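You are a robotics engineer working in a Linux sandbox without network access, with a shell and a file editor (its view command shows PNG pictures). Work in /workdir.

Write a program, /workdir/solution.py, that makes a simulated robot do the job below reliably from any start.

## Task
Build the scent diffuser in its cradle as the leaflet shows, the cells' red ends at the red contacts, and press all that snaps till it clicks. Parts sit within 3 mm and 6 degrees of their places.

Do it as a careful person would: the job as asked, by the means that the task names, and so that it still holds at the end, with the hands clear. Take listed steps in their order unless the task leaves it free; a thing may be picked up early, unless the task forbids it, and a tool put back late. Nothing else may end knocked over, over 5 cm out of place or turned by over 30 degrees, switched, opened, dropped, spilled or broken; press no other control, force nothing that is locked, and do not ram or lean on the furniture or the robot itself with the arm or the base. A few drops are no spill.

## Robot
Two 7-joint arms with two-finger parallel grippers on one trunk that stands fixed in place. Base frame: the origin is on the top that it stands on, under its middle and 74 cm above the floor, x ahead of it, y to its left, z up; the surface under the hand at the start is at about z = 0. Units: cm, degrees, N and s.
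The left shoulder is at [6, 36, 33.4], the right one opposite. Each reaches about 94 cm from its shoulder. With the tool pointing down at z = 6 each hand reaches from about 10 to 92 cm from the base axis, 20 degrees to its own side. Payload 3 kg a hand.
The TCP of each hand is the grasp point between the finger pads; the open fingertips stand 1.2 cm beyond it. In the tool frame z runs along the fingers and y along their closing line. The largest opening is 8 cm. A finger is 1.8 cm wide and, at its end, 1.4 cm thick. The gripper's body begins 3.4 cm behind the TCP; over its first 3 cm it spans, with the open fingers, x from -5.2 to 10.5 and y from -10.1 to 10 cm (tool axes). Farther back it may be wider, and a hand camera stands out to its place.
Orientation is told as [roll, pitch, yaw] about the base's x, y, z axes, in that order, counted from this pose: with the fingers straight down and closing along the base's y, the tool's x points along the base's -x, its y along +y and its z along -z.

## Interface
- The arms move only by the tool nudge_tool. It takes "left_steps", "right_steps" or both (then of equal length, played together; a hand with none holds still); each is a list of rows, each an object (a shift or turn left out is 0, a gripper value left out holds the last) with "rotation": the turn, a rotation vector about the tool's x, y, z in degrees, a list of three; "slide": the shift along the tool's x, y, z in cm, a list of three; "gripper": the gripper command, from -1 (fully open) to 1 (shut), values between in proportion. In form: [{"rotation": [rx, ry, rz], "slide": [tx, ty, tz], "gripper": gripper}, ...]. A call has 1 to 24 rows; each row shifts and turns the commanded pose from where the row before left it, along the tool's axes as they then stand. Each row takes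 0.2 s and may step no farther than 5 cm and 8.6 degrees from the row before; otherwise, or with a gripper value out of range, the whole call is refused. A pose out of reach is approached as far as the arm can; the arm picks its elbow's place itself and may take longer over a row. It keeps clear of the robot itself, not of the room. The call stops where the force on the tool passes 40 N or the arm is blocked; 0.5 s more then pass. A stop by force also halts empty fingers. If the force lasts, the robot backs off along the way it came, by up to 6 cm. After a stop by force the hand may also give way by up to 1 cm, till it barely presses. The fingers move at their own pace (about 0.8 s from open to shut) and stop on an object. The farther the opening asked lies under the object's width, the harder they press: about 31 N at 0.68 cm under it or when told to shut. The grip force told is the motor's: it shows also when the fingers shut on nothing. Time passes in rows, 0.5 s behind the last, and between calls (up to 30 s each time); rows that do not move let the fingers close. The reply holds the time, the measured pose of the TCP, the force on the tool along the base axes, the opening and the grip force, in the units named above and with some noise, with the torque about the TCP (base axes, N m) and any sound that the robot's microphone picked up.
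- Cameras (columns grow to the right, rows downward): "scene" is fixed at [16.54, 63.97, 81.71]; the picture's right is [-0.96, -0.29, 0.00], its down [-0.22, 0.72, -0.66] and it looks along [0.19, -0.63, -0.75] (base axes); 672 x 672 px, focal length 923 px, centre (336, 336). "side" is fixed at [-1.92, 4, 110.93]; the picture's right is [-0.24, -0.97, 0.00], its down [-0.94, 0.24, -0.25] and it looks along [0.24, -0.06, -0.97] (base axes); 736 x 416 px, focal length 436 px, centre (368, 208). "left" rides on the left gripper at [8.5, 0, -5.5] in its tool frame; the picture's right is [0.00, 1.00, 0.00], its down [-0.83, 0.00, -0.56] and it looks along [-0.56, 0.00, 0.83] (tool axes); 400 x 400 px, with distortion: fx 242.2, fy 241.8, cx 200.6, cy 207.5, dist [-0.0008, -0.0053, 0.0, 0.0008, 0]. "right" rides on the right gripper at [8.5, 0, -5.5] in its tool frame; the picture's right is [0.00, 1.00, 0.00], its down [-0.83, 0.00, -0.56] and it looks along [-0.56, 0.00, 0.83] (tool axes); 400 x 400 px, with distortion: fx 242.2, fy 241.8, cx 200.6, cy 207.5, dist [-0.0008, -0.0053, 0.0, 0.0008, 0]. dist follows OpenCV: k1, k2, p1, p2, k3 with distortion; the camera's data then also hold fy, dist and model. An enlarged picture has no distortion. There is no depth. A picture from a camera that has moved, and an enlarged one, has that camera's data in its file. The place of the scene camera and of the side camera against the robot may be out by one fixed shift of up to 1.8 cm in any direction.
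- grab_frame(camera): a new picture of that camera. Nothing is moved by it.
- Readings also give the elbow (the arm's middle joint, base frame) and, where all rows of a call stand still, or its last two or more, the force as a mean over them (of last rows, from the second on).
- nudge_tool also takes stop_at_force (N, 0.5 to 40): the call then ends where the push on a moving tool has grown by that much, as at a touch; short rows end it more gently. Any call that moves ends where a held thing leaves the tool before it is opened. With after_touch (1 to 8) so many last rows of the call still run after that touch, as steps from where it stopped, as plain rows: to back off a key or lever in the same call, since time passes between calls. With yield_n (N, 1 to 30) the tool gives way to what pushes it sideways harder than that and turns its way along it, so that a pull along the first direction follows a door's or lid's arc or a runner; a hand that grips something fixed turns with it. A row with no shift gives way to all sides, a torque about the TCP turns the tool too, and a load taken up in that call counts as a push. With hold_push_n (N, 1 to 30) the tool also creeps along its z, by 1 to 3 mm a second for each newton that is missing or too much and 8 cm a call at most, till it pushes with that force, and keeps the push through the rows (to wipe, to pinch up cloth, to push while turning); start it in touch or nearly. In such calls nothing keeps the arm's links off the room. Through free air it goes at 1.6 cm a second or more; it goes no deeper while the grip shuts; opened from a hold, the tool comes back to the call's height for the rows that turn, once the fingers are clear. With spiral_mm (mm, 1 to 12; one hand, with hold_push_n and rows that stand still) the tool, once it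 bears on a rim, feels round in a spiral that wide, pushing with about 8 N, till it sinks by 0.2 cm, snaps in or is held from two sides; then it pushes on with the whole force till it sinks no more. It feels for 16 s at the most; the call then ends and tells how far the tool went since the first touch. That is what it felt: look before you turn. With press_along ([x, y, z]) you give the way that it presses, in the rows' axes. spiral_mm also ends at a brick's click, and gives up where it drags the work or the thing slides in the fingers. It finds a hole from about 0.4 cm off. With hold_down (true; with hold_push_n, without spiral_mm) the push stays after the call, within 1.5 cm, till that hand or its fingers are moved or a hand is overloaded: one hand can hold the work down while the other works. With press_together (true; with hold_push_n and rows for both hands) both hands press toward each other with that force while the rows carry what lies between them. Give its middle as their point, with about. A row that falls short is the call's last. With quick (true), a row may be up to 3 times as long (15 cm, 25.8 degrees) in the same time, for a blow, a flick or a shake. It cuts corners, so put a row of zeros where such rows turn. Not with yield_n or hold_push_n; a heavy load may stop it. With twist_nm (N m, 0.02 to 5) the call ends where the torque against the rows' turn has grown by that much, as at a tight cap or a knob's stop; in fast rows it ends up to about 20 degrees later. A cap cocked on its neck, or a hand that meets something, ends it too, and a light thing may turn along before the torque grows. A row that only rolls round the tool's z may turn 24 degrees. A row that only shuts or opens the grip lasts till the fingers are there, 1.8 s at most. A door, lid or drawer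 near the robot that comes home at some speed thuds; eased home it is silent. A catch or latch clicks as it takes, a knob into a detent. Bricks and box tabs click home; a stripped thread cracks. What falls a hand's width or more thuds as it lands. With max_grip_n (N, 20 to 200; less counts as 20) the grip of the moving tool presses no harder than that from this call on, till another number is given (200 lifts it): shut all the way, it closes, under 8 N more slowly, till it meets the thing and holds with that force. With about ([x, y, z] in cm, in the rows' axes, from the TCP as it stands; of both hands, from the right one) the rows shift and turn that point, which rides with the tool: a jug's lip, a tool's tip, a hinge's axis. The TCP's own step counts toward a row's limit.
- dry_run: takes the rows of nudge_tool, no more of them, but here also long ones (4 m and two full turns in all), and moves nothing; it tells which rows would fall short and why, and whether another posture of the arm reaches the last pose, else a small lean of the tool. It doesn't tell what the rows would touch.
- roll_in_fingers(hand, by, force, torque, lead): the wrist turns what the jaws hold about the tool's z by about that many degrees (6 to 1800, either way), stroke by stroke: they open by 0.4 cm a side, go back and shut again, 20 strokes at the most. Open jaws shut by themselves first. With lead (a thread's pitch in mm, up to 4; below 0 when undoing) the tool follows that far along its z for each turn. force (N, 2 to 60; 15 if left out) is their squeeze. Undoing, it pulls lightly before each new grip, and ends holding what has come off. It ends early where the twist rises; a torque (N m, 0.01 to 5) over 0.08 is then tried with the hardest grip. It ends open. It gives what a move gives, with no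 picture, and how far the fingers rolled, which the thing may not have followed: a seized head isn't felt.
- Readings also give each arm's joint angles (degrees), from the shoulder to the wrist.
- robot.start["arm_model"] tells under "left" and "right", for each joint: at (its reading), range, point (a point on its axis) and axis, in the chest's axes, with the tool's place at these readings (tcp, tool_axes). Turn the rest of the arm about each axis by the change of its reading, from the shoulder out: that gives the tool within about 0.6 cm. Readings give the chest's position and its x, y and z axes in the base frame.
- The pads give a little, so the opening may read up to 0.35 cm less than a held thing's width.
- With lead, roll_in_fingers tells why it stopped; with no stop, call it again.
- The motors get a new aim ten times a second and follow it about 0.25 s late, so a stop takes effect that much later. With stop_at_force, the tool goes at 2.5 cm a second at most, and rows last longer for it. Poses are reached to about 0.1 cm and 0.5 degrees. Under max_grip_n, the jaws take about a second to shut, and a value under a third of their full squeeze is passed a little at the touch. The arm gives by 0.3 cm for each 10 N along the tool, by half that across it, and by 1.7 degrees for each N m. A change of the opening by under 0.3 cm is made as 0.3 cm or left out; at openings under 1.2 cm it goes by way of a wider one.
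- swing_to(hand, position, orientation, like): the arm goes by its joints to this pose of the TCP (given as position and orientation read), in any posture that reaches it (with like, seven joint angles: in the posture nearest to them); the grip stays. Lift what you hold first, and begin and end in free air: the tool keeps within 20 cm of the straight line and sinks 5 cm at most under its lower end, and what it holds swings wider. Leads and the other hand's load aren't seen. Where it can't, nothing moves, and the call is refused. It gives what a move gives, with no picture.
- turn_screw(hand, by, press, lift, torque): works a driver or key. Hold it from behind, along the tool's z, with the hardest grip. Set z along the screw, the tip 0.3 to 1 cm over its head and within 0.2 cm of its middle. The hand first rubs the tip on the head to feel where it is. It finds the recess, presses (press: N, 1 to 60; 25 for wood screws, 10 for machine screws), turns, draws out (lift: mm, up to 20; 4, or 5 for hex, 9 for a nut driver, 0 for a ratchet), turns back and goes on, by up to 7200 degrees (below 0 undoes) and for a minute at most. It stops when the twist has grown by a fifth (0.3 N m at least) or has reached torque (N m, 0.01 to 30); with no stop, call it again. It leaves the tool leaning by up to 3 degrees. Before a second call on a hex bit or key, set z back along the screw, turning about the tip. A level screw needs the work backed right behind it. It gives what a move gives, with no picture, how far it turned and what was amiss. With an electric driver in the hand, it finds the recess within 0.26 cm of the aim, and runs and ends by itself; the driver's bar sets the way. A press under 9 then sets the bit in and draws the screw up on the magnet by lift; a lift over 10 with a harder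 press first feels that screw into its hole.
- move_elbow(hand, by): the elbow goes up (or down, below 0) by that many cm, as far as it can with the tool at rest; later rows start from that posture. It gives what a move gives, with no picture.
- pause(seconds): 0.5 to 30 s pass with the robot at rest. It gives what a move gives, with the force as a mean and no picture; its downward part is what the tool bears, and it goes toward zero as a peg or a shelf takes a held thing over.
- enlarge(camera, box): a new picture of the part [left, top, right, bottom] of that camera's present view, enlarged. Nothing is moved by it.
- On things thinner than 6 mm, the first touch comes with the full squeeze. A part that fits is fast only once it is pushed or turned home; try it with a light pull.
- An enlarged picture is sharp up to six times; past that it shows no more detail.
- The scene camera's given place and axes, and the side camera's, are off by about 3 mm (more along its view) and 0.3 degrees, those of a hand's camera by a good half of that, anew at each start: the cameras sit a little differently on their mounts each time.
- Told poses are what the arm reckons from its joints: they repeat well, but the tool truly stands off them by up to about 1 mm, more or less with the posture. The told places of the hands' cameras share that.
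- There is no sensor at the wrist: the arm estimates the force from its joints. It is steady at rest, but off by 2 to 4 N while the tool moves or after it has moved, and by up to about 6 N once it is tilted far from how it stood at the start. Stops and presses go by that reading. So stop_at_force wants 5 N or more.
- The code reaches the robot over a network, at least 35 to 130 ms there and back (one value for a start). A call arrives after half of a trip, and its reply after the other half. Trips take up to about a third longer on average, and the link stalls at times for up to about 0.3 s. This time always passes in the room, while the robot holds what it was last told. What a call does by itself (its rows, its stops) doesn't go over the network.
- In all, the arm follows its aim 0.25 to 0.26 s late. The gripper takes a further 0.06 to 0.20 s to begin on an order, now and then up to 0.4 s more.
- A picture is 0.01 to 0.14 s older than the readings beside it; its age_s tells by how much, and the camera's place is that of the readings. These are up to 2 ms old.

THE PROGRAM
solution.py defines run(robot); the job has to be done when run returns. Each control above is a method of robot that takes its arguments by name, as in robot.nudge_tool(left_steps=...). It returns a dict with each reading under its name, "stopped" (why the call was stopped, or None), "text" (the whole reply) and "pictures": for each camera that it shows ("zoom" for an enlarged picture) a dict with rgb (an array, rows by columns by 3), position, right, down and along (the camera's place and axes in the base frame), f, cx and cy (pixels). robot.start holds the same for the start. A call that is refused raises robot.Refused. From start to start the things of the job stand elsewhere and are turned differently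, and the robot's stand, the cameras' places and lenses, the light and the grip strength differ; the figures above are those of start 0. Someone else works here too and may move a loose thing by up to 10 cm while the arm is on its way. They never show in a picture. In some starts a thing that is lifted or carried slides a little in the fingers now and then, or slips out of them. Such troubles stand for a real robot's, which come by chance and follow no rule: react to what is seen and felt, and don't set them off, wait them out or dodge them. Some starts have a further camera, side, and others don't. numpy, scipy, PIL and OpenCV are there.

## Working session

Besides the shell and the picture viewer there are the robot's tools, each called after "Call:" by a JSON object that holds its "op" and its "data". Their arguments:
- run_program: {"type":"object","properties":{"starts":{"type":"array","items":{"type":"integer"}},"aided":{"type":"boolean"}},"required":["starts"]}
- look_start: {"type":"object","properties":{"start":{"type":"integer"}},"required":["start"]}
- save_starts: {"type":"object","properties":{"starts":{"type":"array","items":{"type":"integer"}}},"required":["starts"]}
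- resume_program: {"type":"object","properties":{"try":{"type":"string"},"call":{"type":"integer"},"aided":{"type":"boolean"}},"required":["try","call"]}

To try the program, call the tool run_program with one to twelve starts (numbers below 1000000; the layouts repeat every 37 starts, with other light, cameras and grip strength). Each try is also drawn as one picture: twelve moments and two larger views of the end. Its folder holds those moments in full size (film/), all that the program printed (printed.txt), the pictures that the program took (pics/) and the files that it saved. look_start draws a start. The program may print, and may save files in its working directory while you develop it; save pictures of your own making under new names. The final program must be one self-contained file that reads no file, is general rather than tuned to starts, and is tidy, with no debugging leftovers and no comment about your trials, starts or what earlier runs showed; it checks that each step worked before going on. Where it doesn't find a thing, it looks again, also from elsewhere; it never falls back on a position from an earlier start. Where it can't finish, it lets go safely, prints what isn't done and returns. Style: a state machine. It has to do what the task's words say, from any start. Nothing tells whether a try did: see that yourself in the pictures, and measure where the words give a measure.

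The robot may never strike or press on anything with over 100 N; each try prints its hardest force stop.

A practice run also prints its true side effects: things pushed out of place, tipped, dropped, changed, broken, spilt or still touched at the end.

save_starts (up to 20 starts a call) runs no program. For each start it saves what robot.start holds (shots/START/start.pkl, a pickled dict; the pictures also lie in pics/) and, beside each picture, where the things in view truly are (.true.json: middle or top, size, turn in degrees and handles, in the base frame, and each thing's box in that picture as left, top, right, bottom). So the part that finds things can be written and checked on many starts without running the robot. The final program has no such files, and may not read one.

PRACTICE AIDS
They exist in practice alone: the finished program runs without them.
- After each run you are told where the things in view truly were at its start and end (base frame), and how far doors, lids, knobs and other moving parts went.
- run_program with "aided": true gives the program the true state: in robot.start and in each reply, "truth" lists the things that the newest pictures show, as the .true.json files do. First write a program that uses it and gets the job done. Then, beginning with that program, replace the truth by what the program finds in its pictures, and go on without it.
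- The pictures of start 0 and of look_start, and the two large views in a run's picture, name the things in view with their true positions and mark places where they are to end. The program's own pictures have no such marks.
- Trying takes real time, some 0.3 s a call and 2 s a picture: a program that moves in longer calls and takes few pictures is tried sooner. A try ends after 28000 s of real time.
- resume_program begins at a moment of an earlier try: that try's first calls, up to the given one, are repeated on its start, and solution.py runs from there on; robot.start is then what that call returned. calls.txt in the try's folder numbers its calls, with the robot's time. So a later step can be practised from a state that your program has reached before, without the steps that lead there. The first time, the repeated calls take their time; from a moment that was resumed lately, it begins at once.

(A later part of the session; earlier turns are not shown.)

```bash
cd /workdir && sed -n '/== step 3/,$p' runs/061_start3039/log.txt | cut -c1-260 | head -90; cat runs/061_start3039/printed.txt | cut -c1-300 | tail -30; ls runs/061_start3039 | grep -v '^f0' | head -50; ls runs/061_start3039/film
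```

```text
== step 3 fan retainer call 376 t 445 real 583
  plan retainer right cost 0.6 at [ 37.26 -25.42   1.69] yaw 15 lean 30 final True call 376
    022_retainer_approach_at s0.83 n129 p1 d[-0.05  0.01 -0.04 -0.01  0.01 -0.  ]
    023_retainer_carry_held s0.82 n85 p1 d[ 0.02 -0.03  0.02  0.03  0.27  0.  ]
  carry cost 2.6 seat [-14.8, -0.8, 4.0, 167.3, 2.9, 42.8, 1.9]
    024_retainer_align_held s0.80 n85 p1 d[-0.01  0.02 -0.   -0.03 -0.01 -0.  ]
     dry 2 row 1, 2 (row 1: joint 4 at its end (1 is at the shoulder); short by 6.2 cm and 34.0 degrees; another posture of the arm
     ~ slid #402 t470.7 (held 6.5s) align [-0.61 -0.02  1.04] -> [-3.32 -0.07  5.85] [ 28.  -39.9   3.7] y12.0 t0 w2.37 tcp[ 28.01 -39.82  10.43]
  !! align: TEST DROP [-1.84  1.57] -20 call 403 t 472 (array([ 28.01, -39.82,  10.43]), 2.37, [-14.6, -8.1, 3.9, 167.6, 3.2, 50.0, 1.4])
  found 14/14 in 32s hatch(12,-20)0.57 cap(37,-43)0.45 cap(45,-41)0.45 knob(37,-17)0.42 cap(49,-47)0.41 cover(23,-69)0.33 pad(29,-55)0.32 sleeve(39,-58)0.32 cell(44,-18)0.31 cell(44,-36)0.31 bundle(40,-70)0.27 cup(16,-54)0.25 board(40,-11)0.19 retainer(70,20)0
  found 14/14 in 34s hatch(13,-20)0.56 cap(45,-41)0.48 cap(37,-43)0.45 cap(49,-47)0.43 pad(29,-55)0.41 knob(37,-17)0.41 sleeve(39,-58)0.40 cover(23,-69)0.40 cell(44,-36)0.36 bundle(40,-70)0.33 cell(44,-18)0.30 board(40,-11)0.20 cup(16,-54)0.20 retainer(70,20)0
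  plan retainer left cost 3.1 at [70.09 19.24  1.68] yaw 0 lean 27 final False call 506
     # 510  row 3 (left hand): the force on the tool passed its limit at 47 N (the readings are from after the stop)  F[-1.3  0.1  1.3] w8.0
  !! approach: the hand was stopped on its way call 510 t 617 (array([70.29, 18.71, 24.35]), 8.0, [-12.8, 19.7, 28.2, 116.9, -47.0, 23.4, 51.7])
  found 14/14 in 30s hatch(12,-20)0.57 cap(45,-41)0.44 cap(37,-43)0.44 cap(49,-47)0.41 knob(37,-17)0.39 cover(23,-69)0.33 cell(44,-36)0.31 pad(29,-55)0.31 sleeve(39,-58)0.31 cell(44,-18)0.30 bundle(40,-70)0.26 cup(16,-54)0.25 board(40,-11)0.20 retainer(71,21)0
  found 14/14 in 31s hatch(13,-20)0.56 cap(45,-41)0.46 cap(37,-43)0.44 cap(49,-47)0.44 cover(23,-69)0.40 sleeve(39,-58)0.40 pad(29,-55)0.40 knob(37,-17)0.39 cell(44,-36)0.38 bundle(40,-70)0.32 cell(44,-18)0.30 cup(16,-54)0.21 board(40,-11)0.21 retainer(70,20)0
  !! plan: no way to take the part call 614 t 724 None
  found 14/14 in 30s hatch(12,-20)0.57 cap(45,-41)0.46 cap(37,-43)0.45 cap(49,-47)0.41 knob(37,-17)0.40 cover(23,-69)0.35 sleeve(39,-58)0.34 pad(29,-55)0.32 cell(44,-36)0.31 cell(44,-18)0.29 bundle(40,-70)0.25 cup(16,-54)0.25 board(40,-11)0.20 retainer(70,20)0
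  found 14/14 in 33s hatch(13,-20)0.57 cap(45,-41)0.48 cap(49,-47)0.45 cap(37,-43)0.45 cover(23,-69)0.42 knob(37,-17)0.41 pad(29,-55)0.41 sleeve(39,-58)0.40 cell(44,-36)0.36 bundle(40,-70)0.32 cell(44,-18)0.30 board(40,-11)0.21 cup(16,-54)0.21 retainer(70,20)0
  !! plan: no way to take the part call 710 t 849 None
  found 14/14 in 32s hatch(12,-20)0.56 cap(45,-41)0.46 cap(37,-43)0.44 cap(49,-47)0.41 knob(37,-17)0.41 sleeve(39,-58)0.35 cell(44,-36)0.34 cover(23,-69)0.34 pad(29,-55)0.32 cell(44,-18)0.30 bundle(40,-70)0.27 cup(16,-54)0.26 board(40,-11)0.19 retainer(70,20)0
  found 14/14 in 34s hatch(13,-20)0.54 cap(45,-41)0.47 cap(49,-47)0.45 cap(37,-43)0.44 cover(23,-69)0.41 sleeve(39,-58)0.41 pad(29,-55)0.40 knob(37,-17)0.39 cell(44,-36)0.39 bundle(40,-70)0.33 cell(44,-18)0.29 cup(16,-54)0.22 board(40,-11)0.20 retainer(70,20)0
  !! plan: no way to take the part call 806 t 974 None
  found 14/14 in 30s hatch(12,-20)0.57 cap(45,-41)0.47 cap(37,-43)0.44 cap(49,-47)0.42 knob(37,-17)0.41 sleeve(39,-57)0.35 cover(23,-69)0.34 cell(44,-36)0.32 pad(29,-55)0.32 cell(44,-18)0.30 bundle(40,-70)0.26 cup(16,-54)0.25 board(40,-11)0.21 retainer(69,20)0
  found 14/14 in 32s hatch(13,-20)0.53 cap(45,-41)0.46 cap(49,-47)0.44 cap(37,-43)0.44 sleeve(39,-58)0.42 pad(29,-55)0.40 cover(23,-69)0.40 knob(37,-17)0.39 cell(44,-36)0.38 bundle(40,-70)0.32 cell(44,-18)0.28 board(40,-11)0.24 cup(16,-54)0.21 retainer(70,20)0
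  !! plan: no way to take the part call 902 t 1100 None
  found 14/14 in 29s hatch(12,-20)0.58 cap(45,-41)0.47 cap(37,-43)0.44 cap(49,-47)0.41 knob(37,-17)0.40 cover(23,-69)0.34 sleeve(39,-58)0.34 cell(44,-36)0.33 pad(29,-55)0.33 cell(44,-18)0.31 bundle(40,-70)0.26 cup(16,-54)0.26 board(40,-11)0.20 retainer(70,20)0
  found 14/14 in 32s hatch(13,-20)0.56 cap(45,-41)0.48 cap(49,-47)0.44 cap(37,-43)0.43 knob(37,-17)0.42 pad(29,-55)0.41 cover(23,-69)0.40 sleeve(39,-58)0.40 cell(44,-36)0.38 bundle(40,-70)0.33 cell(44,-18)0.29 board(40,-11)0.23 cup(16,-54)0.21 retainer(70,20)0
  !! plan: no way to take the part call 998 t 1226 None
  found 14/14 in 29s hatch(12,-20)0.55 cap(45,-41)0.45 cap(37,-43)0.44 knob(37,-17)0.41 cap(49,-47)0.40 cover(23,-69)0.35 sleeve(39,-58)0.34 pad(29,-55)0.32 cell(44,-36)0.31 cell(44,-18)0.31 bundle(40,-70)0.26 cup(16,-54)0.26 board(40,-11)0.20 retainer(69,20)0
  found 14/14 in 30s hatch(13,-20)0.53 cap(45,-41)0.47 cap(49,-47)0.45 cap(37,-43)0.44 cover(23,-69)0.42 sleeve(39,-58)0.41 pad(29,-55)0.40 knob(37,-17)0.38 cell(44,-36)0.38 bundle(40,-70)0.33 cell(44,-18)0.29 board(40,-11)0.21 cup(16,-54)0.21 retainer(69,21)0
    025_retainer_look_for_perched s0.46 n350 p12 d[ 0.03 -0.    0.    0.92 -2.59 -0.1 ] of 468 in 11s
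  PERCH retainer s0.46 at [ 28.04 -39.88   3.79] y-15 t3 true ['[ 31.2 -43.1   3.6] y125.0 t0', '[ 28.  -39.9   3.7] y12.0 t0'] 
  !! look_for: no way to the place call 1137 t 1455 (array([22.04, 70.37, 43.95]), 8.0, [-62.9, -32.8, -1.7, 134.6, -0.9, 78.0, 0.7])
  !! plan: no way to take the part call 1137 t 1455 (array([22.04, 70.37, 43.95]), 8.0, [-62.9, -32.8, -1.7, 134.6, -0.9, 78.0, 0.7])
  found 14/14 in 28s hatch(12,-20)0.57 cap(45,-41)0.45 cap(37,-43)0.45 cap(49,-47)0.41 knob(37,-17)0.40 sleeve(39,-58)0.34 cover(23,-69)0.33 cell(44,-36)0.33 pad(29,-55)0.31 cell(44,-18)0.30 bundle(40,-70)0.27 cup(16,-54)0.26 board(40,-11)0.21 retainer(69,20)0
  found 14/14 in 31s hatch(13,-20)0.54 cap(45,-41)0.47 cap(37,-43)0.45 cap(49,-47)0.44 sleeve(39,-58)0.42 cover(23,-69)0.40 knob(37,-17)0.39 cell(44,-36)0.38 pad(29,-55)0.37 bundle(40,-70)0.33 cell(44,-18)0.30 cup(16,-54)0.21 board(40,-11)0.21 retainer(69,21)0
    026_retainer_look_for_perched s0.49 n354 p12 d[ 0.2  -0.35 -0.11 -8.54 -5.15 -0.05] of 465 in 15s
  PERCH retainer s0.49 at [ 27.99 -39.88   3.74] y-15 t1 true ['[ 31.2 -43.1   3.6] y125.0 t0', '[ 28.  -39.9   3.7] y12.0 t0'] 
  !! look_for: no way to the place call 1283 t 1695 (array([22.05, 70.41, 44.03]), 8.0, [-62.9, -32.9, -1.6, 134.6, -1.0, 78.0, 0.9])
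  !! plan: no way to take the part call 1283 t 1695 (array([22.05, 70.41, 44.03]), 8.0, [-62.9, -32.9, -1.6, 134.6, -1.0, 78.0, 0.9])
  found 14/14 in 30s hatch(12,-20)0.54 cap(45,-41)0.46 cap(37,-43)0.43 knob(37,-17)0.40 cap(49,-47)0.40 sleeve(39,-57)0.33 cover(23,-69)0.32 cell(44,-36)0.31 cell(44,-18)0.30 pad(29,-55)0.29 bundle(40,-70)0.26 cup(16,-54)0.25 board(40,-11)0.19 retainer(69,20)0
  found 14/14 in 34s hatch(13,-20)0.51 cap(45,-41)0.48 cap(49,-47)0.42 cap(37,-43)0.42 sleeve(39,-58)0.41 knob(37,-17)0.40 cover(23,-69)0.39 cell(44,-36)0.37 pad(29,-55)0.34 bundle(40,-70)0.33 cell(44,-18)0.29 cup(16,-54)0.20 board(40,-11)0.20 retainer(69,21)0
  !! plan: no way to take the part call 1387 t 1828 None
  found 14/14 in 29s hatch(13,-20)0.55 cap(45,-41)0.45 cap(37,-43)0.45 knob(37,-17)0.42 cap(49,-47)0.42 sleeve(39,-58)0.35 cover(23,-69)0.35 cell(44,-36)0.33 pad(29,-55)0.32 cell(44,-18)0.30 bundle(40,-70)0.27 cup(16,-54)0.25 board(40,-11)0.19 retainer(69,20)0
  found 14/14 in 33s hatch(13,-20)0.54 cap(45,-41)0.46 cap(37,-43)0.45 cap(49,-47)0.44 sleeve(39,-58)0.41 cover(23,-69)0.41 knob(37,-17)0.41 pad(29,-55)0.40 cell(44,-36)0.37 bundle(40,-70)0.33 cell(44,-18)0.27 cup(16,-54)0.22 board(40,-11)0.20 retainer(69,21)0
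    WAY retainer was 69 t2 now 73 t0 y-32 at [ 28.04 -39.9    3.77] [ 28.  -39.9   3.7] y12.0 t0
    027_retainer_look_for_way s0.51 n357 p12 d[ 0.    0.01  0.03  0.08 -0.05  0.02]
    028_retainer_look_for_perched s0.51 n357 p12 d[ 0.    0.01  0.03  0.08 -0.05  0.02] of 468 in 12s
  PERCH retainer s0.51 at [ 28.04 -39.9    3.77] y0 t0 true ['[ 31.2 -43.1   3.6] y125.0 t0', '[ 28.  -39.9   3.7] y12.0 t0'] 
  !! look_for: no way to the place call 1524 t 2051 (array([22.16, 70.4 , 44.  ]), 8.0, [-44.6, -34.0, -15.8, 134.1, -9.2, 79.3, 8.9])
  !! plan: no way to take the part call 1524 t 2051 (array([22.16, 70.4 , 44.  ]), 8.0, [-44.6, -34.0, -15.8, 134.1, -9.2, 79.3, 8.9])
  found 14/14 in 30s hatch(12,-20)0.56 cap(45,-41)0.46 cap(37,-43)0.44 cap(49,-47)0.41 knob(37,-17)0.40 cover(23,-69)0.35 sleeve(39,-57)0.34 cell(44,-36)0.32 pad(29,-55)0.31 cell(44,-18)0.30 bundle(40,-70)0.26 cup(16,-54)0.25 board(40,-11)0.21 retainer(69,21)0
  found 14/14 in 33s hatch(13,-20)0.55 cap(45,-41)0.48 cap(37,-43)0.44 cap(49,-47)0.44 cover(23,-69)0.41 sleeve(39,-58)0.41 pad(29,-55)0.40 knob(37,-17)0.39 cell(44,-36)0.37 bundle(40,-70)0.33 cell(44,-18)0.30 board(40,-11)0.22 cup(16,-54)0.21 retainer(69,21)0
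    029_retainer_look_for_perched s0.45 n354 p12 d[-0.04  0.09 -0.07  3.32  0.05  0.05] of 463 in 14s
  PERCH retainer s0.45 at [ 28.01 -39.87   3.75] y0 t2 true ['[ 31.2 -43.1   3.6] y125.0 t0', '[ 28.  -39.9   3.7] y12.0 t0'] 
  !! look_for: no way to the place call 1670 t 2289 (array([22.12, 70.42, 43.93]), 8.0, [-46.6, -33.9, -14.5, 134.4, -8.1, 78.7, 7.9])
  !! plan: no way to take the part call 1670 t 2289 (array([22.12, 70.42, 43.93]), 8.0, [-46.6, -33.9, -14.5, 134.4, -8.1, 78.7, 7.9])
END todo 14 call 1674 t 2324 real 3287
cpu 1658.827496044 MB 402
Not done: fan retainer, circuit board, cell, cell, cover, battery hatch, red key cap, green key cap, speed knob, filter pad, turret cup, tube bundle, clear sleeve, vent cap
calls.txt
film
film.png
found0.pkl
found1.pkl
found10.pkl
found11.pkl
found12.pkl
found2.pkl
found3.pkl
found4.pkl
found5.pkl
found6.pkl
found7.pkl
found8.pkl
found9.pkl
log.txt
perch_1124.pkl
perch_1271.pkl
perch_1512.pkl
perch_1658.pkl
perch_338.pkl
pics
printed.txt
solution.py
state_110.pkl
state_1137.pkl
state_1283.pkl
state_1387.pkl
state_1524.pkl
state_1670.pkl
state_176.pkl
state_376.pkl
state_506.pkl
state_51.pkl
state_614.pkl
state_710.pkl
state_806.pkl
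state_902.pkl
state_998.pkl
survey.pkl
survey1.pkl
survey10.pkl
survey11.pkl
survey2.pkl
survey3.pkl
survey4.pkl
survey5.pkl
survey6.pkl
survey7.pkl
00_0s.png
01_67s.png
02_111s.png
03_166s.png
04_233s.png
05_448s.png
06_642s.png
07_1135s.png
08_1326s.png
09_1565s.png
10_1984s.png
11_2324s.png
```

```bash
cd /workdir && grep -o 'retainer([0-9-]*,[0-9-]*)[0-9.]*' runs/061_start3039/log.txt | tr '\n' ' '; cat src/f_finding.py
```

```text
retainer(57,-8)0.51 retainer(37,-25)0.50 retainer(37,-25)0.51 retainer(70,20)0.10 retainer(37,-25)0.51 retainer(70,20)0.11 retainer(70,20)0.10 retainer(70,20)0.12 retainer(71,21)0.11 retainer(70,20)0.13 retainer(70,20)0.11 retainer(70,20)0.12 retainer(70,20)0.10 retainer(70,20)0.13 retainer(69,20)0.12 retainer(70,20)0.13 retainer(70,20)0.11 retainer(70,20)0.13 retainer(69,20)0.11 retainer(69,21)0.11 retainer(69,20)0.12 retainer(69,21)0.11 retainer(69,20)0.12 retainer(69,21)0.12 retainer(69,20)0.12 retainer(69,21)0.12 retainer(69,21)0.09 retainer(69,21)0.11 
# ----------------------------------------------------------------------------
# Finding things by colour and outline
# ----------------------------------------------------------------------------

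ANY = (-9, 9)
COLOURS = {  # ranges of log brightness, blueness and greenness, counted from the table's
    "table": ((-9, 0.6), (-0.27, 0.45), (-0.13, 0.13)),
    "neutral": (ANY, (-0.9, -0.27), (-0.15, 0.15)),
    "dark": ((-9, 0.3), (-0.9, -0.27), (-0.15, 0.15)),
    "grey": ((-0.3, 0.8), (-0.9, -0.3), (-0.15, 0.15)),
    "hazy": ((-0.2, 0.6), (-0.45, -0.11), (-0.15, 0.15)),
    "pale": ((0.25, 9), (-1.0, -0.3), (-0.15, 0.15)),
    "white": ((0.55, 9), (-1.0, -0.3), (-0.15, 0.15)),
    "not white": ((-9, 0.4), ANY, ANY),
    "orange": (ANY, (-9, -1.0), (-0.22, 0.22)),
    "red": (ANY, (-9, -0.85), (-9, -0.22)),
    "lime": (ANY, (-9, -0.75), (0.28, 9)),
    "green": (ANY, (-0.75, -0.05), (0.2, 9)),
    "teal": (ANY, (-0.05, 0.7), (0.17, 9)),
}
BITS = {name: 1 << k for k, name in enumerate(["seen", *COLOURS])}
FAINT_RATING, SURE_RATING = 0.03, 0.12   # of a thing that is found


def colour_bits(picture):
    """For each pixel the colours that it may be; none where the hand is in the way."""
    red, green, blue = np.log(picture.soft + 6).transpose(2, 0, 1)
    tone = np.dstack([(red + green + blue) / 3, blue - red, green - (red + blue) / 2])
    bluish = (np.abs(tone[..., 1] - 0.74) < 0.41) & (np.abs(tone[..., 2]) < 0.15)
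    tone -= np.median(tone[bluish], axis=0) if bluish.mean() > 0.02 else (np.median(tone[..., 0]) - 0.8, 0.55, 0.02)
    bits = np.full(bluish.shape, BITS["seen"], np.uint16)
    for name, ranges in COLOURS.items():
        low, high = np.transpose(ranges)
        bits[cv2.inRange(tone, low.astype(float), high.astype(float)) > 0] |= BITS[name]
    coarse = np.dstack(np.meshgrid(*(np.linspace(0, size - 1, 80) for size in picture.size)))
    hand = hidden_by([picture.hand], picture.on_plane(coarse, 0).reshape(-1, 3), picture.eye, 0.15)
    bits[cv2.resize(hand.reshape(80, 80).astype(np.float32), tuple(picture.size)) > 0] = 0
    return bits


class Grid:
    """Square cells over the table; the pose is that of the first cell."""

    def __init__(self, pose, extent, cell):
        self.pose, self.cell = pose, cell
        self.size = tuple(int(length / cell) + 1 for length in extent)

    def lay(self, image, picture, z):
        """The picture's image as it falls on the cells at this height."""
        lens = np.array([[picture.f, 0, picture.centre[0]], [0, picture.f, picture.centre[1]], [0, 0, 1]])
        cells = np.c_[self.pose[:3, :2] * self.cell, self.pose[:3, 3] + z * UP - picture.eye]
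        return cv2.warpPerspective(image, lens @ picture.pose[:3, :3].T @ cells, self.size,
                                   flags=cv2.INTER_NEAREST | cv2.WARP_INVERSE_MAP)

    def places(self, rows, columns, z=0.0):
        return carry(self.pose, np.stack(np.broadcast_arrays(columns * self.cell, rows * self.cell, z), -1))

    def all_places(self):
        return self.places(*np.indices(self.size[::-1]))

    def cells_under(self, places):
        """The rows and columns of the nearest cells."""
        cells = np.round(carry(inverse(self.pose), places)[:, :2] / self.cell).astype(int)
        columns, rows = cells.clip(0, np.subtract(self.size, 1)).T
        return rows, columns

    def values_at(self, values, places):
        """What the cells hold under these places; 0 outside the grid."""
        cells = carry(inverse(self.pose), places)[..., 1::-1] / self.cell
        return ndimage.map_coordinates(values, np.moveaxis(cells, -1, 0), float, order=1)


def disc(radius):
    return cv2.getStructuringElement(cv2.MORPH_ELLIPSE, (2 * int(round(radius)) + 1,) * 2)


def outline(points):
    return cv2.convexHull(np.round(np.asarray(points)[:, :2] * 16).astype(np.int32))


class Finder:
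    """Looks for things in a set of pictures; less so where the room is known to hold something large."""

    def __init__(self, pictures, grid, room=None):
        self.pictures, self.grid, self.shares = pictures, grid, {}
        self.open = room.grid.values_at(room.open, grid.all_places()) if room else np.ones(grid.size[::-1])
        self.bits = [colour_bits(picture) for picture in pictures]

    def share(self, colour, z):
        """For each cell the share of its views that show the colour, and whether it is seen at all."""
        key = colour, round(z * 4) / 4
        if key not in self.shares:
            hits, seen = np.zeros((2, *self.grid.size[::-1]), np.float32)
            for picture, bits in zip(self.pictures, self.bits):
                laid = self.grid.lay(bits, picture, key[1])
                hits += (laid & BITS[colour]) > 0
                seen += laid > 0
            self.shares[key] = hits / np.maximum(seen, 1), np.minimum(seen, 1)
        return self.shares[key]

    @staticmethod
    def mean_under(mask, layer):
        values, seen = (cv2.filter2D(image, -1, mask / np.float32(mask.sum()), borderType=cv2.BORDER_CONSTANT)
                        for image in layer)
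        return np.clip(values / np.maximum(seen, 0.6), 0, 1)

    def likeness(self, kind, pose):
        """For each cell how well the colours there suit the kind, lying as in the pose."""
        cell, points = self.grid.cell, carry(pose, kind.shape.skin)
        half = int(np.abs(points[:, :2]).max() / cell) + 6
        foot = cv2.fillConvexPoly(np.zeros((2 * half + 1,) * 2, np.uint8), outline(points / cell + half), 1, shift=4)
        inside, ring = cv2.erode(foot, disc(1)), cv2.dilate(foot, disc(4)) - cv2.dilate(foot, disc(1))
        own, (table, seen) = self.share(kind.colour, points[:, 2].mean()), self.share("table", 0)
        if kind is SLEEVE and not lies(pose):   # only its upper rim shows well
            inside, own = foot - cv2.erode(foot, disc(2)), self.share(kind.colour, kind.height)
        score = self.mean_under(inside, own) * (1 - 0.7 * self.mean_under(ring, own))
        score *= 0.2 + 0.8 * self.mean_under(ring, (np.minimum(2.5 * table, 1), seen)) ** 2
        for colour, group in itertools.groupby(kind.side_marks if lies(pose) else kind.marks, lambda mark: mark[0]):
            patches = np.zeros_like(foot)
            for _, middle, radius in group:
                x, y, z = carry(pose, middle)
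                cv2.circle(patches, (round(x / cell) + half, round(y / cell) + half), round(radius / cell), 1, -1)
            score *= 0.25 + 0.75 * self.mean_under(patches, self.share(colour, z))
        return score

    def guesses(self, kind, count):
        """The likeliest poses of the kind, with their scores."""
        found = []
        for rest in kind.rests[:1] if kind.tumbles else kind.rests:
            period = (360 if kind.side_marks else 180) if lies(rest) else kind.period
            size = np.abs(carry(rest, kind.shape.skin)[:, :2]).max()
            yaws = np.arange(0, period, np.clip(35 / size, 4, 15)) if period > 72 else [0]
            best, turns = np.zeros((2, *self.grid.size[::-1]), np.float32)
            for yaw in yaws:
                score = self.likeness(kind, flat(yaw=yaw) @ rest)
                turns[score > best] = yaw
                best = np.maximum(best, score)
            best *= 0.4 + 0.6 * self.open
            for _ in range(count):
                row, column = np.unravel_index(best.argmax(), best.shape)
                place = self.grid.places(row, column)
                found.append((float(best[row, column]), flat(*place, turns[row, column]) @ rest))
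                cv2.circle(best, (int(column), int(row)), int(max(0.7 * size, 1.2) / self.grid.cell), 0, -1)
        return sorted(found, key=lambda guess: -guess[0])

    def nearest_pictures(self, points):
        showing = [picture for picture in self.pictures if picture.shows(picture.project(points)[0]).mean() > 0.15]
        return sorted(showing, key=lambda picture: np.linalg.norm(picture.eye - points.mean(0)))[:5]

    def examine(self, kind, score, pose, propped=False):
        pictures = self.nearest_pictures(carry(pose, kind.shape.skin))
        fit = fit_propped(kind, raised(pose, 0.4), 0.3, pictures) if propped else fit_resting(kind, pose, 0.3, pictures)
        return Thing(kind, fit.pose if propped else levelled(kind, fit.pose), score * fit.support)

    def find(self, kinds, known=(), earlier=(), missed=()):
        """One thing for each entry of the list, as far as they show; no two in one place.

        The places of earlier things are looked at too; a place counts less where a close look has missed the thing.
        """
        candidates = []
        for kind in dict.fromkeys(kinds):
            guesses = self.guesses(kind, kinds.count(kind) + 5)
            least = max(0.04, 0.3 * guesses[kinds.count(kind) - 1][0])
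            guesses += [(0.4, thing.pose) for thing in earlier if thing.kind is kind]
            candidates += [self.examine(kind, score, pose) for score, pose in guesses if score > least]
        candidates = [thing for thing in candidates
                      if thing.rating > (FAINT_RATING if self.grid.values_at(self.open, thing.points()).mean() > 0.7
                                         else SURE_RATING)]
        for thing, miss in itertools.product(candidates, missed):
            if thing.kind is miss.kind and lies(thing.pose) == lies(miss.pose) and overlap(thing, miss) > 0.3:
                thing.rating *= 0.4
        wanted, found = list(kinds), []
        for thing in sorted(candidates, key=lambda thing: -thing.rating):
            rivals = [other for other in [*known, *found] if not (may_touch(thing, other) or may_touch(other, thing))]
            if thing.kind in wanted and all(overlap(thing, other) < 0.3 for other in rivals):
                wanted.remove(thing.kind)
                found.append(thing)
        return [self.examine(thing.kind, 1, thing.pose, True) if props_under(thing, [*known, *found]) else thing
                for thing in found]


def levelled(kind, pose):
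    """The nearest pose in which the thing lies flat on the table."""
    rest = max((*kind.rests, END_OVER_END), key=lambda rest: rest[2, :3] @ pose[2, :3])
    return flat(*(pose @ inverse(rest))[:2, 3], 0, heading((pose @ inverse(rest))[:3, 0])) @ rest


def fit_resting(kind, pose, doubt, pictures, blockers=()):
    pose = levelled(kind, pose)
    shape, spin, variants = kind.shape, 15 * doubt, [np.eye(4)]
    if kind is BUNDLE and lies(pose):
        shape = toppled_bundle_shape()
        variants = [end @ flat(z=along) for end in (np.eye(4), END_OVER_END) for along in (0, -0.8, 0.8, -1.6, 1.6)]
    elif lies(pose):
        middle, turns = flat(z=kind.height / 2), sorted(range(-80, 81, 20), key=abs)
        variants = [middle @ frame(axes=turn((by, 0, 0))) @ inverse(middle) for by in turns]
    elif kind.period == 72:
        spin, variants = 7, [flat(yaw=by) for by in (0, 18, 36, -18)]
    elif kind.period == 0:
        spin = 0.01
    cov = spread((doubt, doubt, 0.06), (0.15, 0.15, spin))
    return best_fit(fit_shape(shape, pose @ variant, cov, pictures, blockers) for variant in variants)


def whichever_way_up(kind, fit, pictures, blockers):
    """The fit of a small part, or a clearly better one in any of its rests at the same place."""
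    floor = carry(fit.pose, kind.shape.skin)[:, 2].min()
    perched = floor > 0.25
    place = *carry(fit.pose, kind.height / 2 * UP)[:2], floor * perched
    cov = spread((0.3, 0.3, 0.3), (8, 8, 8)) if perched else spread((0.3, 0.3, 0.06), (2.5, 2.5, 8))
    poses = [flat(*place, yaw) @ rest for rest in kind.rests for yaw in range(0, 360, 20 if lies(rest) else 360)]
    other = max((fit_shape(kind.shape, pose, cov, pictures, blockers) for pose in poses), key=Fit.evidence)
    other.pose = other.pose if perched else levelled(kind, other.pose)
    return other if other.evidence() > fit.evidence() + 4 else fit


def fit_propped(kind, pose, doubt, pictures, blockers=()):
    """Fits a thing that is round about its x and lies on something."""
    cov = spread([doubt] * 3, (0.01, 20 * doubt, 15 * doubt), pose[:3, :3])
    return fit_shape(kind.shape, pose, cov, pictures, blockers)


def seat_guesses(seat, kind):
    """Poses, with their spreads, of a part in its seat, proud of it, or with one side on its rim."""
    guesses = [((0, 0, 0), 0.08, 1.5), ((0, 0, 0.4), 0.1, 5)]
    guesses += [((*polar(0.4, side), 0.4, *polar(11, side - 90)), 0.2, 4) for side in range(0, 360, 60)]
    return [(shifted(seat, step), spread((doubt, doubt, 0.2), (tilt, tilt, 1.5 if kind.period else 0.01)))
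            for step, doubt, tilt in guesses]


def height_map(things, grid):
    points, heights = np.vstack([thing.points() for thing in things]), np.zeros(grid.size[::-1])
    np.maximum.at(heights, grid.cells_under(points), points[:, 2])
    return ndimage.grey_closing(heights, 5)


def perches(lost, things):
    """Poses in which a part that left the fingers like this may have come to rest on the things."""
    kind, grid = lost.kind, Grid(flat(*(lost.pose[:2, 3] - 20)), (40, 40), 0.2)
    heights = height_map(things, grid)
    yaws = heading(lost.pose[:3, 0]) + np.array((0, -15, 15, -30, 30) if kind.period else (0,))
    for x, y, yaw in itertools.product(*(lost.pose[:2, 3:] + np.arange(-7, 7.1, 0.5)), yaws):
        foot = carry(flat(x, y, 0, yaw), kind.shape.skin)[:, :2]
        under = np.c_[foot, heights[grid.cells_under(np.c_[foot, 0 * foot[:, 0]])]]
        if under[:, 2].max() > 0.1:
            faces = ConvexHull(np.vstack([under, under * (1, 1, 0) - UP])).equations
            faces = faces[faces[:, 2] > 0.7]
            levels = -(faces[:, :2] @ (x, y) + faces[:, 3]) / faces[:, 2]
            for normal, level in zip(faces[levels.argsort()[:1], :3], np.sort(levels)):
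                yield frame((x, y, level), Rotation.align_vectors(normal, UP)[0].as_matrix()) @ flat(yaw=yaw)


def fit_perched(kind, poses, pictures, others):
    """The best fit near any of the poses, by its edges and its colour, that isn't one of the other things."""
    blockers = [other.body() for other in others]
    taken = np.array([other.middle() for other in others if other.kind.tumbles or other.kind is kind] + [-9 * UP])
    masks = [((colour_bits(picture) & BITS[kind.colour]) > 0).astype(np.float32) for picture in pictures]
    skin = kind.shape.skin[::len(kind.shape.skin) // 60 + 1]

    def coloured(poses):
        pixels = [picture.project([carry(pose, skin) for pose in poses])[0] for picture in pictures]
        shown = [picture.shows(at) for picture, at in zip(pictures, pixels)]
        hits = [picture.sample(at, mask) for picture, at, mask in zip(pictures, pixels, masks)]
        return np.multiply(hits, shown).sum((0, 2)) / (1 + np.sum(shown, (0, 2)))

    poses, spin, fits = [poses[k] for k in np.argsort(-coloured(poses))[:60]], 7 if kind.period else 0.01, []
    for doubts in [((0.25, 0.25, 0.3), (6, 6, spin)), ((0.5, 0.5, 0.6), (8, 3, spin))]:
        fits += [fit_shape(kind.shape, pose, spread(*doubts, pose[:3, :3]), pictures, blockers) for pose in poses]
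        for fit in fits:
            fit.support *= np.linalg.norm(taken - Thing(kind, fit.pose).middle(), axis=1).min() > 0.8
        ranks = np.argsort(-(0.3 + coloured([fit.pose for fit in fits])) * [fit.support for fit in fits])
        poses = [fits[k].pose for k in ranks[:12]]
    return whichever_way_up(kind, fits[ranks[0]], pictures, blockers) if kind.tumbles else fits[ranks[0]]


def overlap(a, b):
    """The share of the smaller footprint that lies in the other."""
    hulls = [cv2.convexHull(thing.points()[:, :2].astype(np.float32)) for thing in (a, b)]
    return cv2.intersectConvexConvex(*hulls)[0] / min(map(cv2.contourArea, hulls))


def may_touch(thing, other):
    """A cell may lie on its rack, and a small part under the bulge of the sleeve."""
    return (thing.kind is CELL and other.kind is RACK) or (thing.kind.tumbles and other.kind is SLEEVE)


def props_under(thing, others):
    return [other for other in others if thing.kind is CELL and other.kind is RACK and overlap(thing, other) > 0.01]
```

View /workdir/runs/061_start3039/film.png

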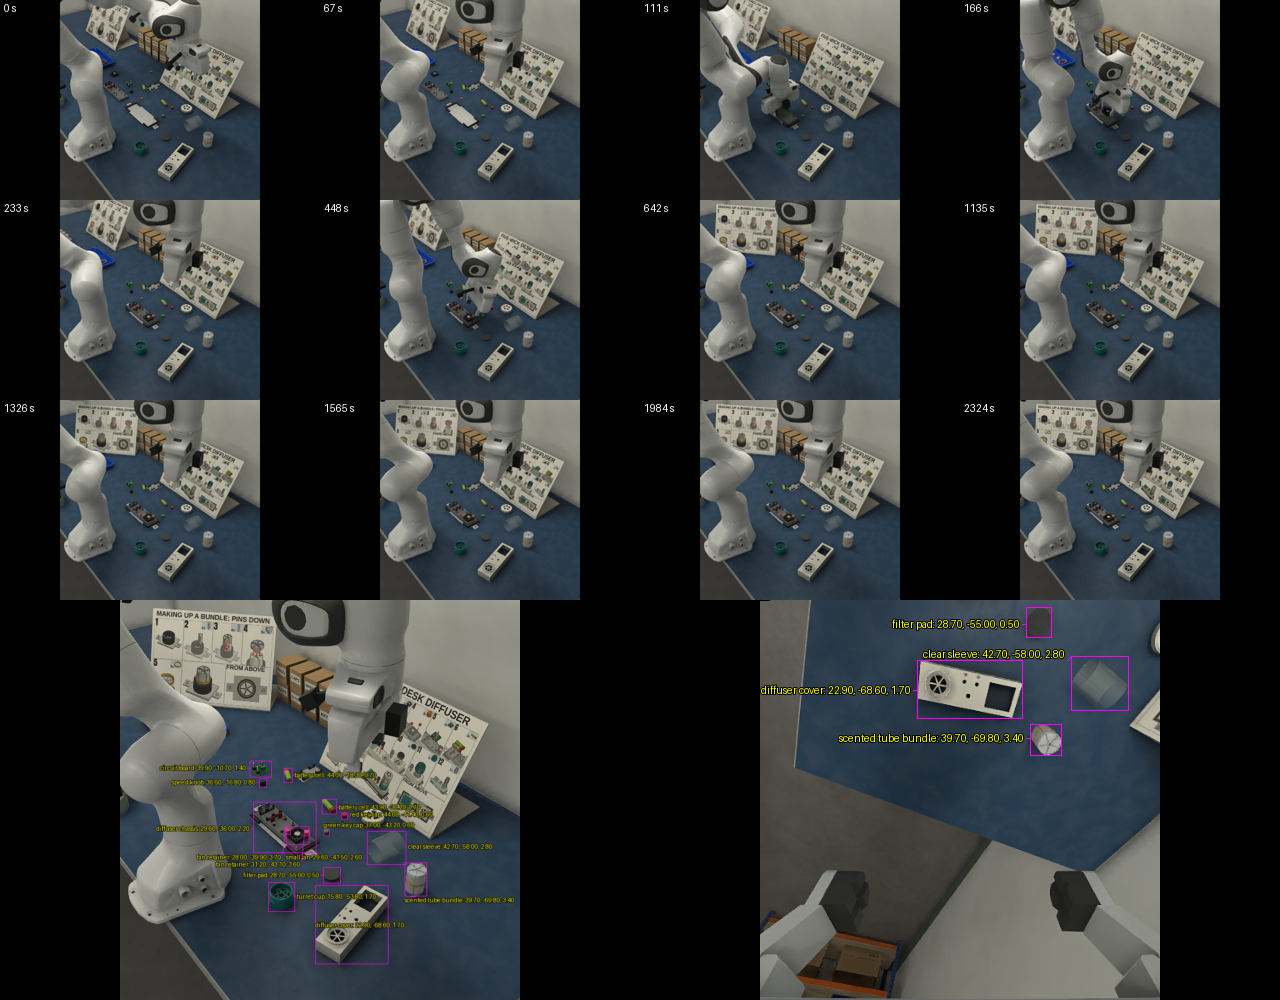

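```bash
cd /workdir && cat dev/t_near.py | head -40; grep -n "found" runs/061_start3039/log.txt | cut -c1-420 | head -5
```

```text
from t_room import *
import pickle
def unpack(d): return Picture(dict(d,rgb=cv2.imdecode(d["rgb"],1)),d["pose"],(hand_shape(d["opening"]),d["tool"]))
def state(path):
    D=pickle.load(open('/workdir/runs/'+path,'rb')); L=lambda ts:[Thing(KINDS[n],p) for n,p in ts]; B=Bench()
    B.work,B.loose,B.fixtures,B.built=D['work'],L(D['loose']),L(D['fixtures']),L(D['built'])
    R=B.room=Room.__new__(Room); R.grid=Grid.__new__(Grid); R.grid.pose,R.grid.cell,R.grid.size,R.bare,R.points=D['room']; R.open=R.bare; B.first_room=R
    return B,LEAFLET[17-D['todo']:]
def pics(path): return [unpack(p) for v in pickle.load(open('/workdir/runs/'+path,'rb')) for p in v]
if __name__=='__main__':
    B,todo=state('060_start3022/state_451.pkl'); sl=B.all_of(SLEEVE)[0]; print(carry(sl.pose,(0,0,3.4)))
    for k in (1,2):
        P=pics(f'060_start3022/survey{k}.pkl'); F=Finder(P,Grid(flat(-10,-105),(95,195),.25),B.first_room)
        print([(round(s,2),p[:2,3]) for s,p in F.guesses(RETAINER,6)])
        t=F.examine(RETAINER,1,flat(42.3,-8.9)); print(t.rating,t.pose[:3,3],overlap(t,sl))
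    D=pickle.load(open('/workdir/runs/060_start3022/perch_451.pkl','rb')); Q=[unpack(p) for p in D['pics']]
    F=Finder(Q,Grid(flat(29,-25),(30,30),.25)); print([(round(s,2),p[:2,3]) for s,p in F.guesses(RETAINER,4)])
    t=F.examine(RETAINER,1,flat(42.3,-8.9)); print(t.rating,t.pose[:3,3],overlap(t,sl))
    ims=[]
    for p in P+Q:
        u=p.project(np.array([[42.3,-8.9,.6]]))[0][0]
        if p.shows(u[None],20)[0]:
            r=int(3*p.f/np.linalg.norm(p.eye-(42.3,-8.9,0))); ims.append(cv2.resize(cv2.getRectSubPix(np.clip(p.rgb[:,:,::-1]*1.3,0,255).astype(np.uint8),(2*r,2*r),tuple(map(float,u))),(160,160)))
    cv2.imwrite('/workdir/tmp/v.png',np.hstack(ims))
4:  found 19/19 in 47s hatch(12,-20)0.56 retainer(57,-8)0.51 retainer(37,-25)0.50 cradle(30,-36)0.49 cap(45,-41)0.46 cap(37,-43)0.44 cap(49,-47)0.41 knob(37,-17)0.41 fan(39,4)0.37 rack(49,-21)0.35 cover(23,-69)0.35 sleeve(39,-58)0.32 pad(29,-55)0.32 cell(44,-36)0.32 chassis(30,-11)0.31 cell(44,-18)0.30 bundle(40,-70)0.26 cup(16,-54)0.26 board(40,-11)0.19
35:  found 15/15 in 31s hatch(12,-20)0.55 retainer(37,-25)0.51 cap(45,-41)0.47 cap(37,-43)0.45 cap(49,-47)0.42 knob(37,-17)0.39 sleeve(39,-57)0.33 cell(44,-36)0.33 cover(23,-69)0.32 pad(29,-55)0.32 cell(44,-18)0.30 bundle(40,-70)0.26 cup(16,-54)0.25 board(40,-11)0.20 retainer(70,20)0.10
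36:  found 15/15 in 35s hatch(13,-20)0.52 retainer(37,-25)0.51 cap(45,-41)0.48 cap(37,-43)0.45 cap(49,-47)0.45 sleeve(39,-58)0.40 cover(23,-69)0.40 knob(37,-17)0.39 pad(29,-55)0.38 cell(44,-36)0.38 bundle(40,-70)0.33 cell(44,-18)0.28 cup(16,-54)0.21 board(40,-11)0.21 retainer(70,20)0.11
63:  found 14/14 in 32s hatch(12,-20)0.57 cap(37,-43)0.45 cap(45,-41)0.45 knob(37,-17)0.42 cap(49,-47)0.41 cover(23,-69)0.33 pad(29,-55)0.32 sleeve(39,-58)0.32 cell(44,-18)0.31 cell(44,-36)0.31 bundle(40,-70)0.27 cup(16,-54)0.25 board(40,-11)0.19 retainer(70,20)0.10
64:  found 14/14 in 34s hatch(13,-20)0.56 cap(45,-41)0.48 cap(37,-43)0.45 cap(49,-47)0.43 pad(29,-55)0.41 knob(37,-17)0.41 sleeve(39,-58)0.40 cover(23,-69)0.40 cell(44,-36)0.36 bundle(40,-70)0.33 cell(44,-18)0.30 board(40,-11)0.20 cup(16,-54)0.20 retainer(70,20)0.12
```

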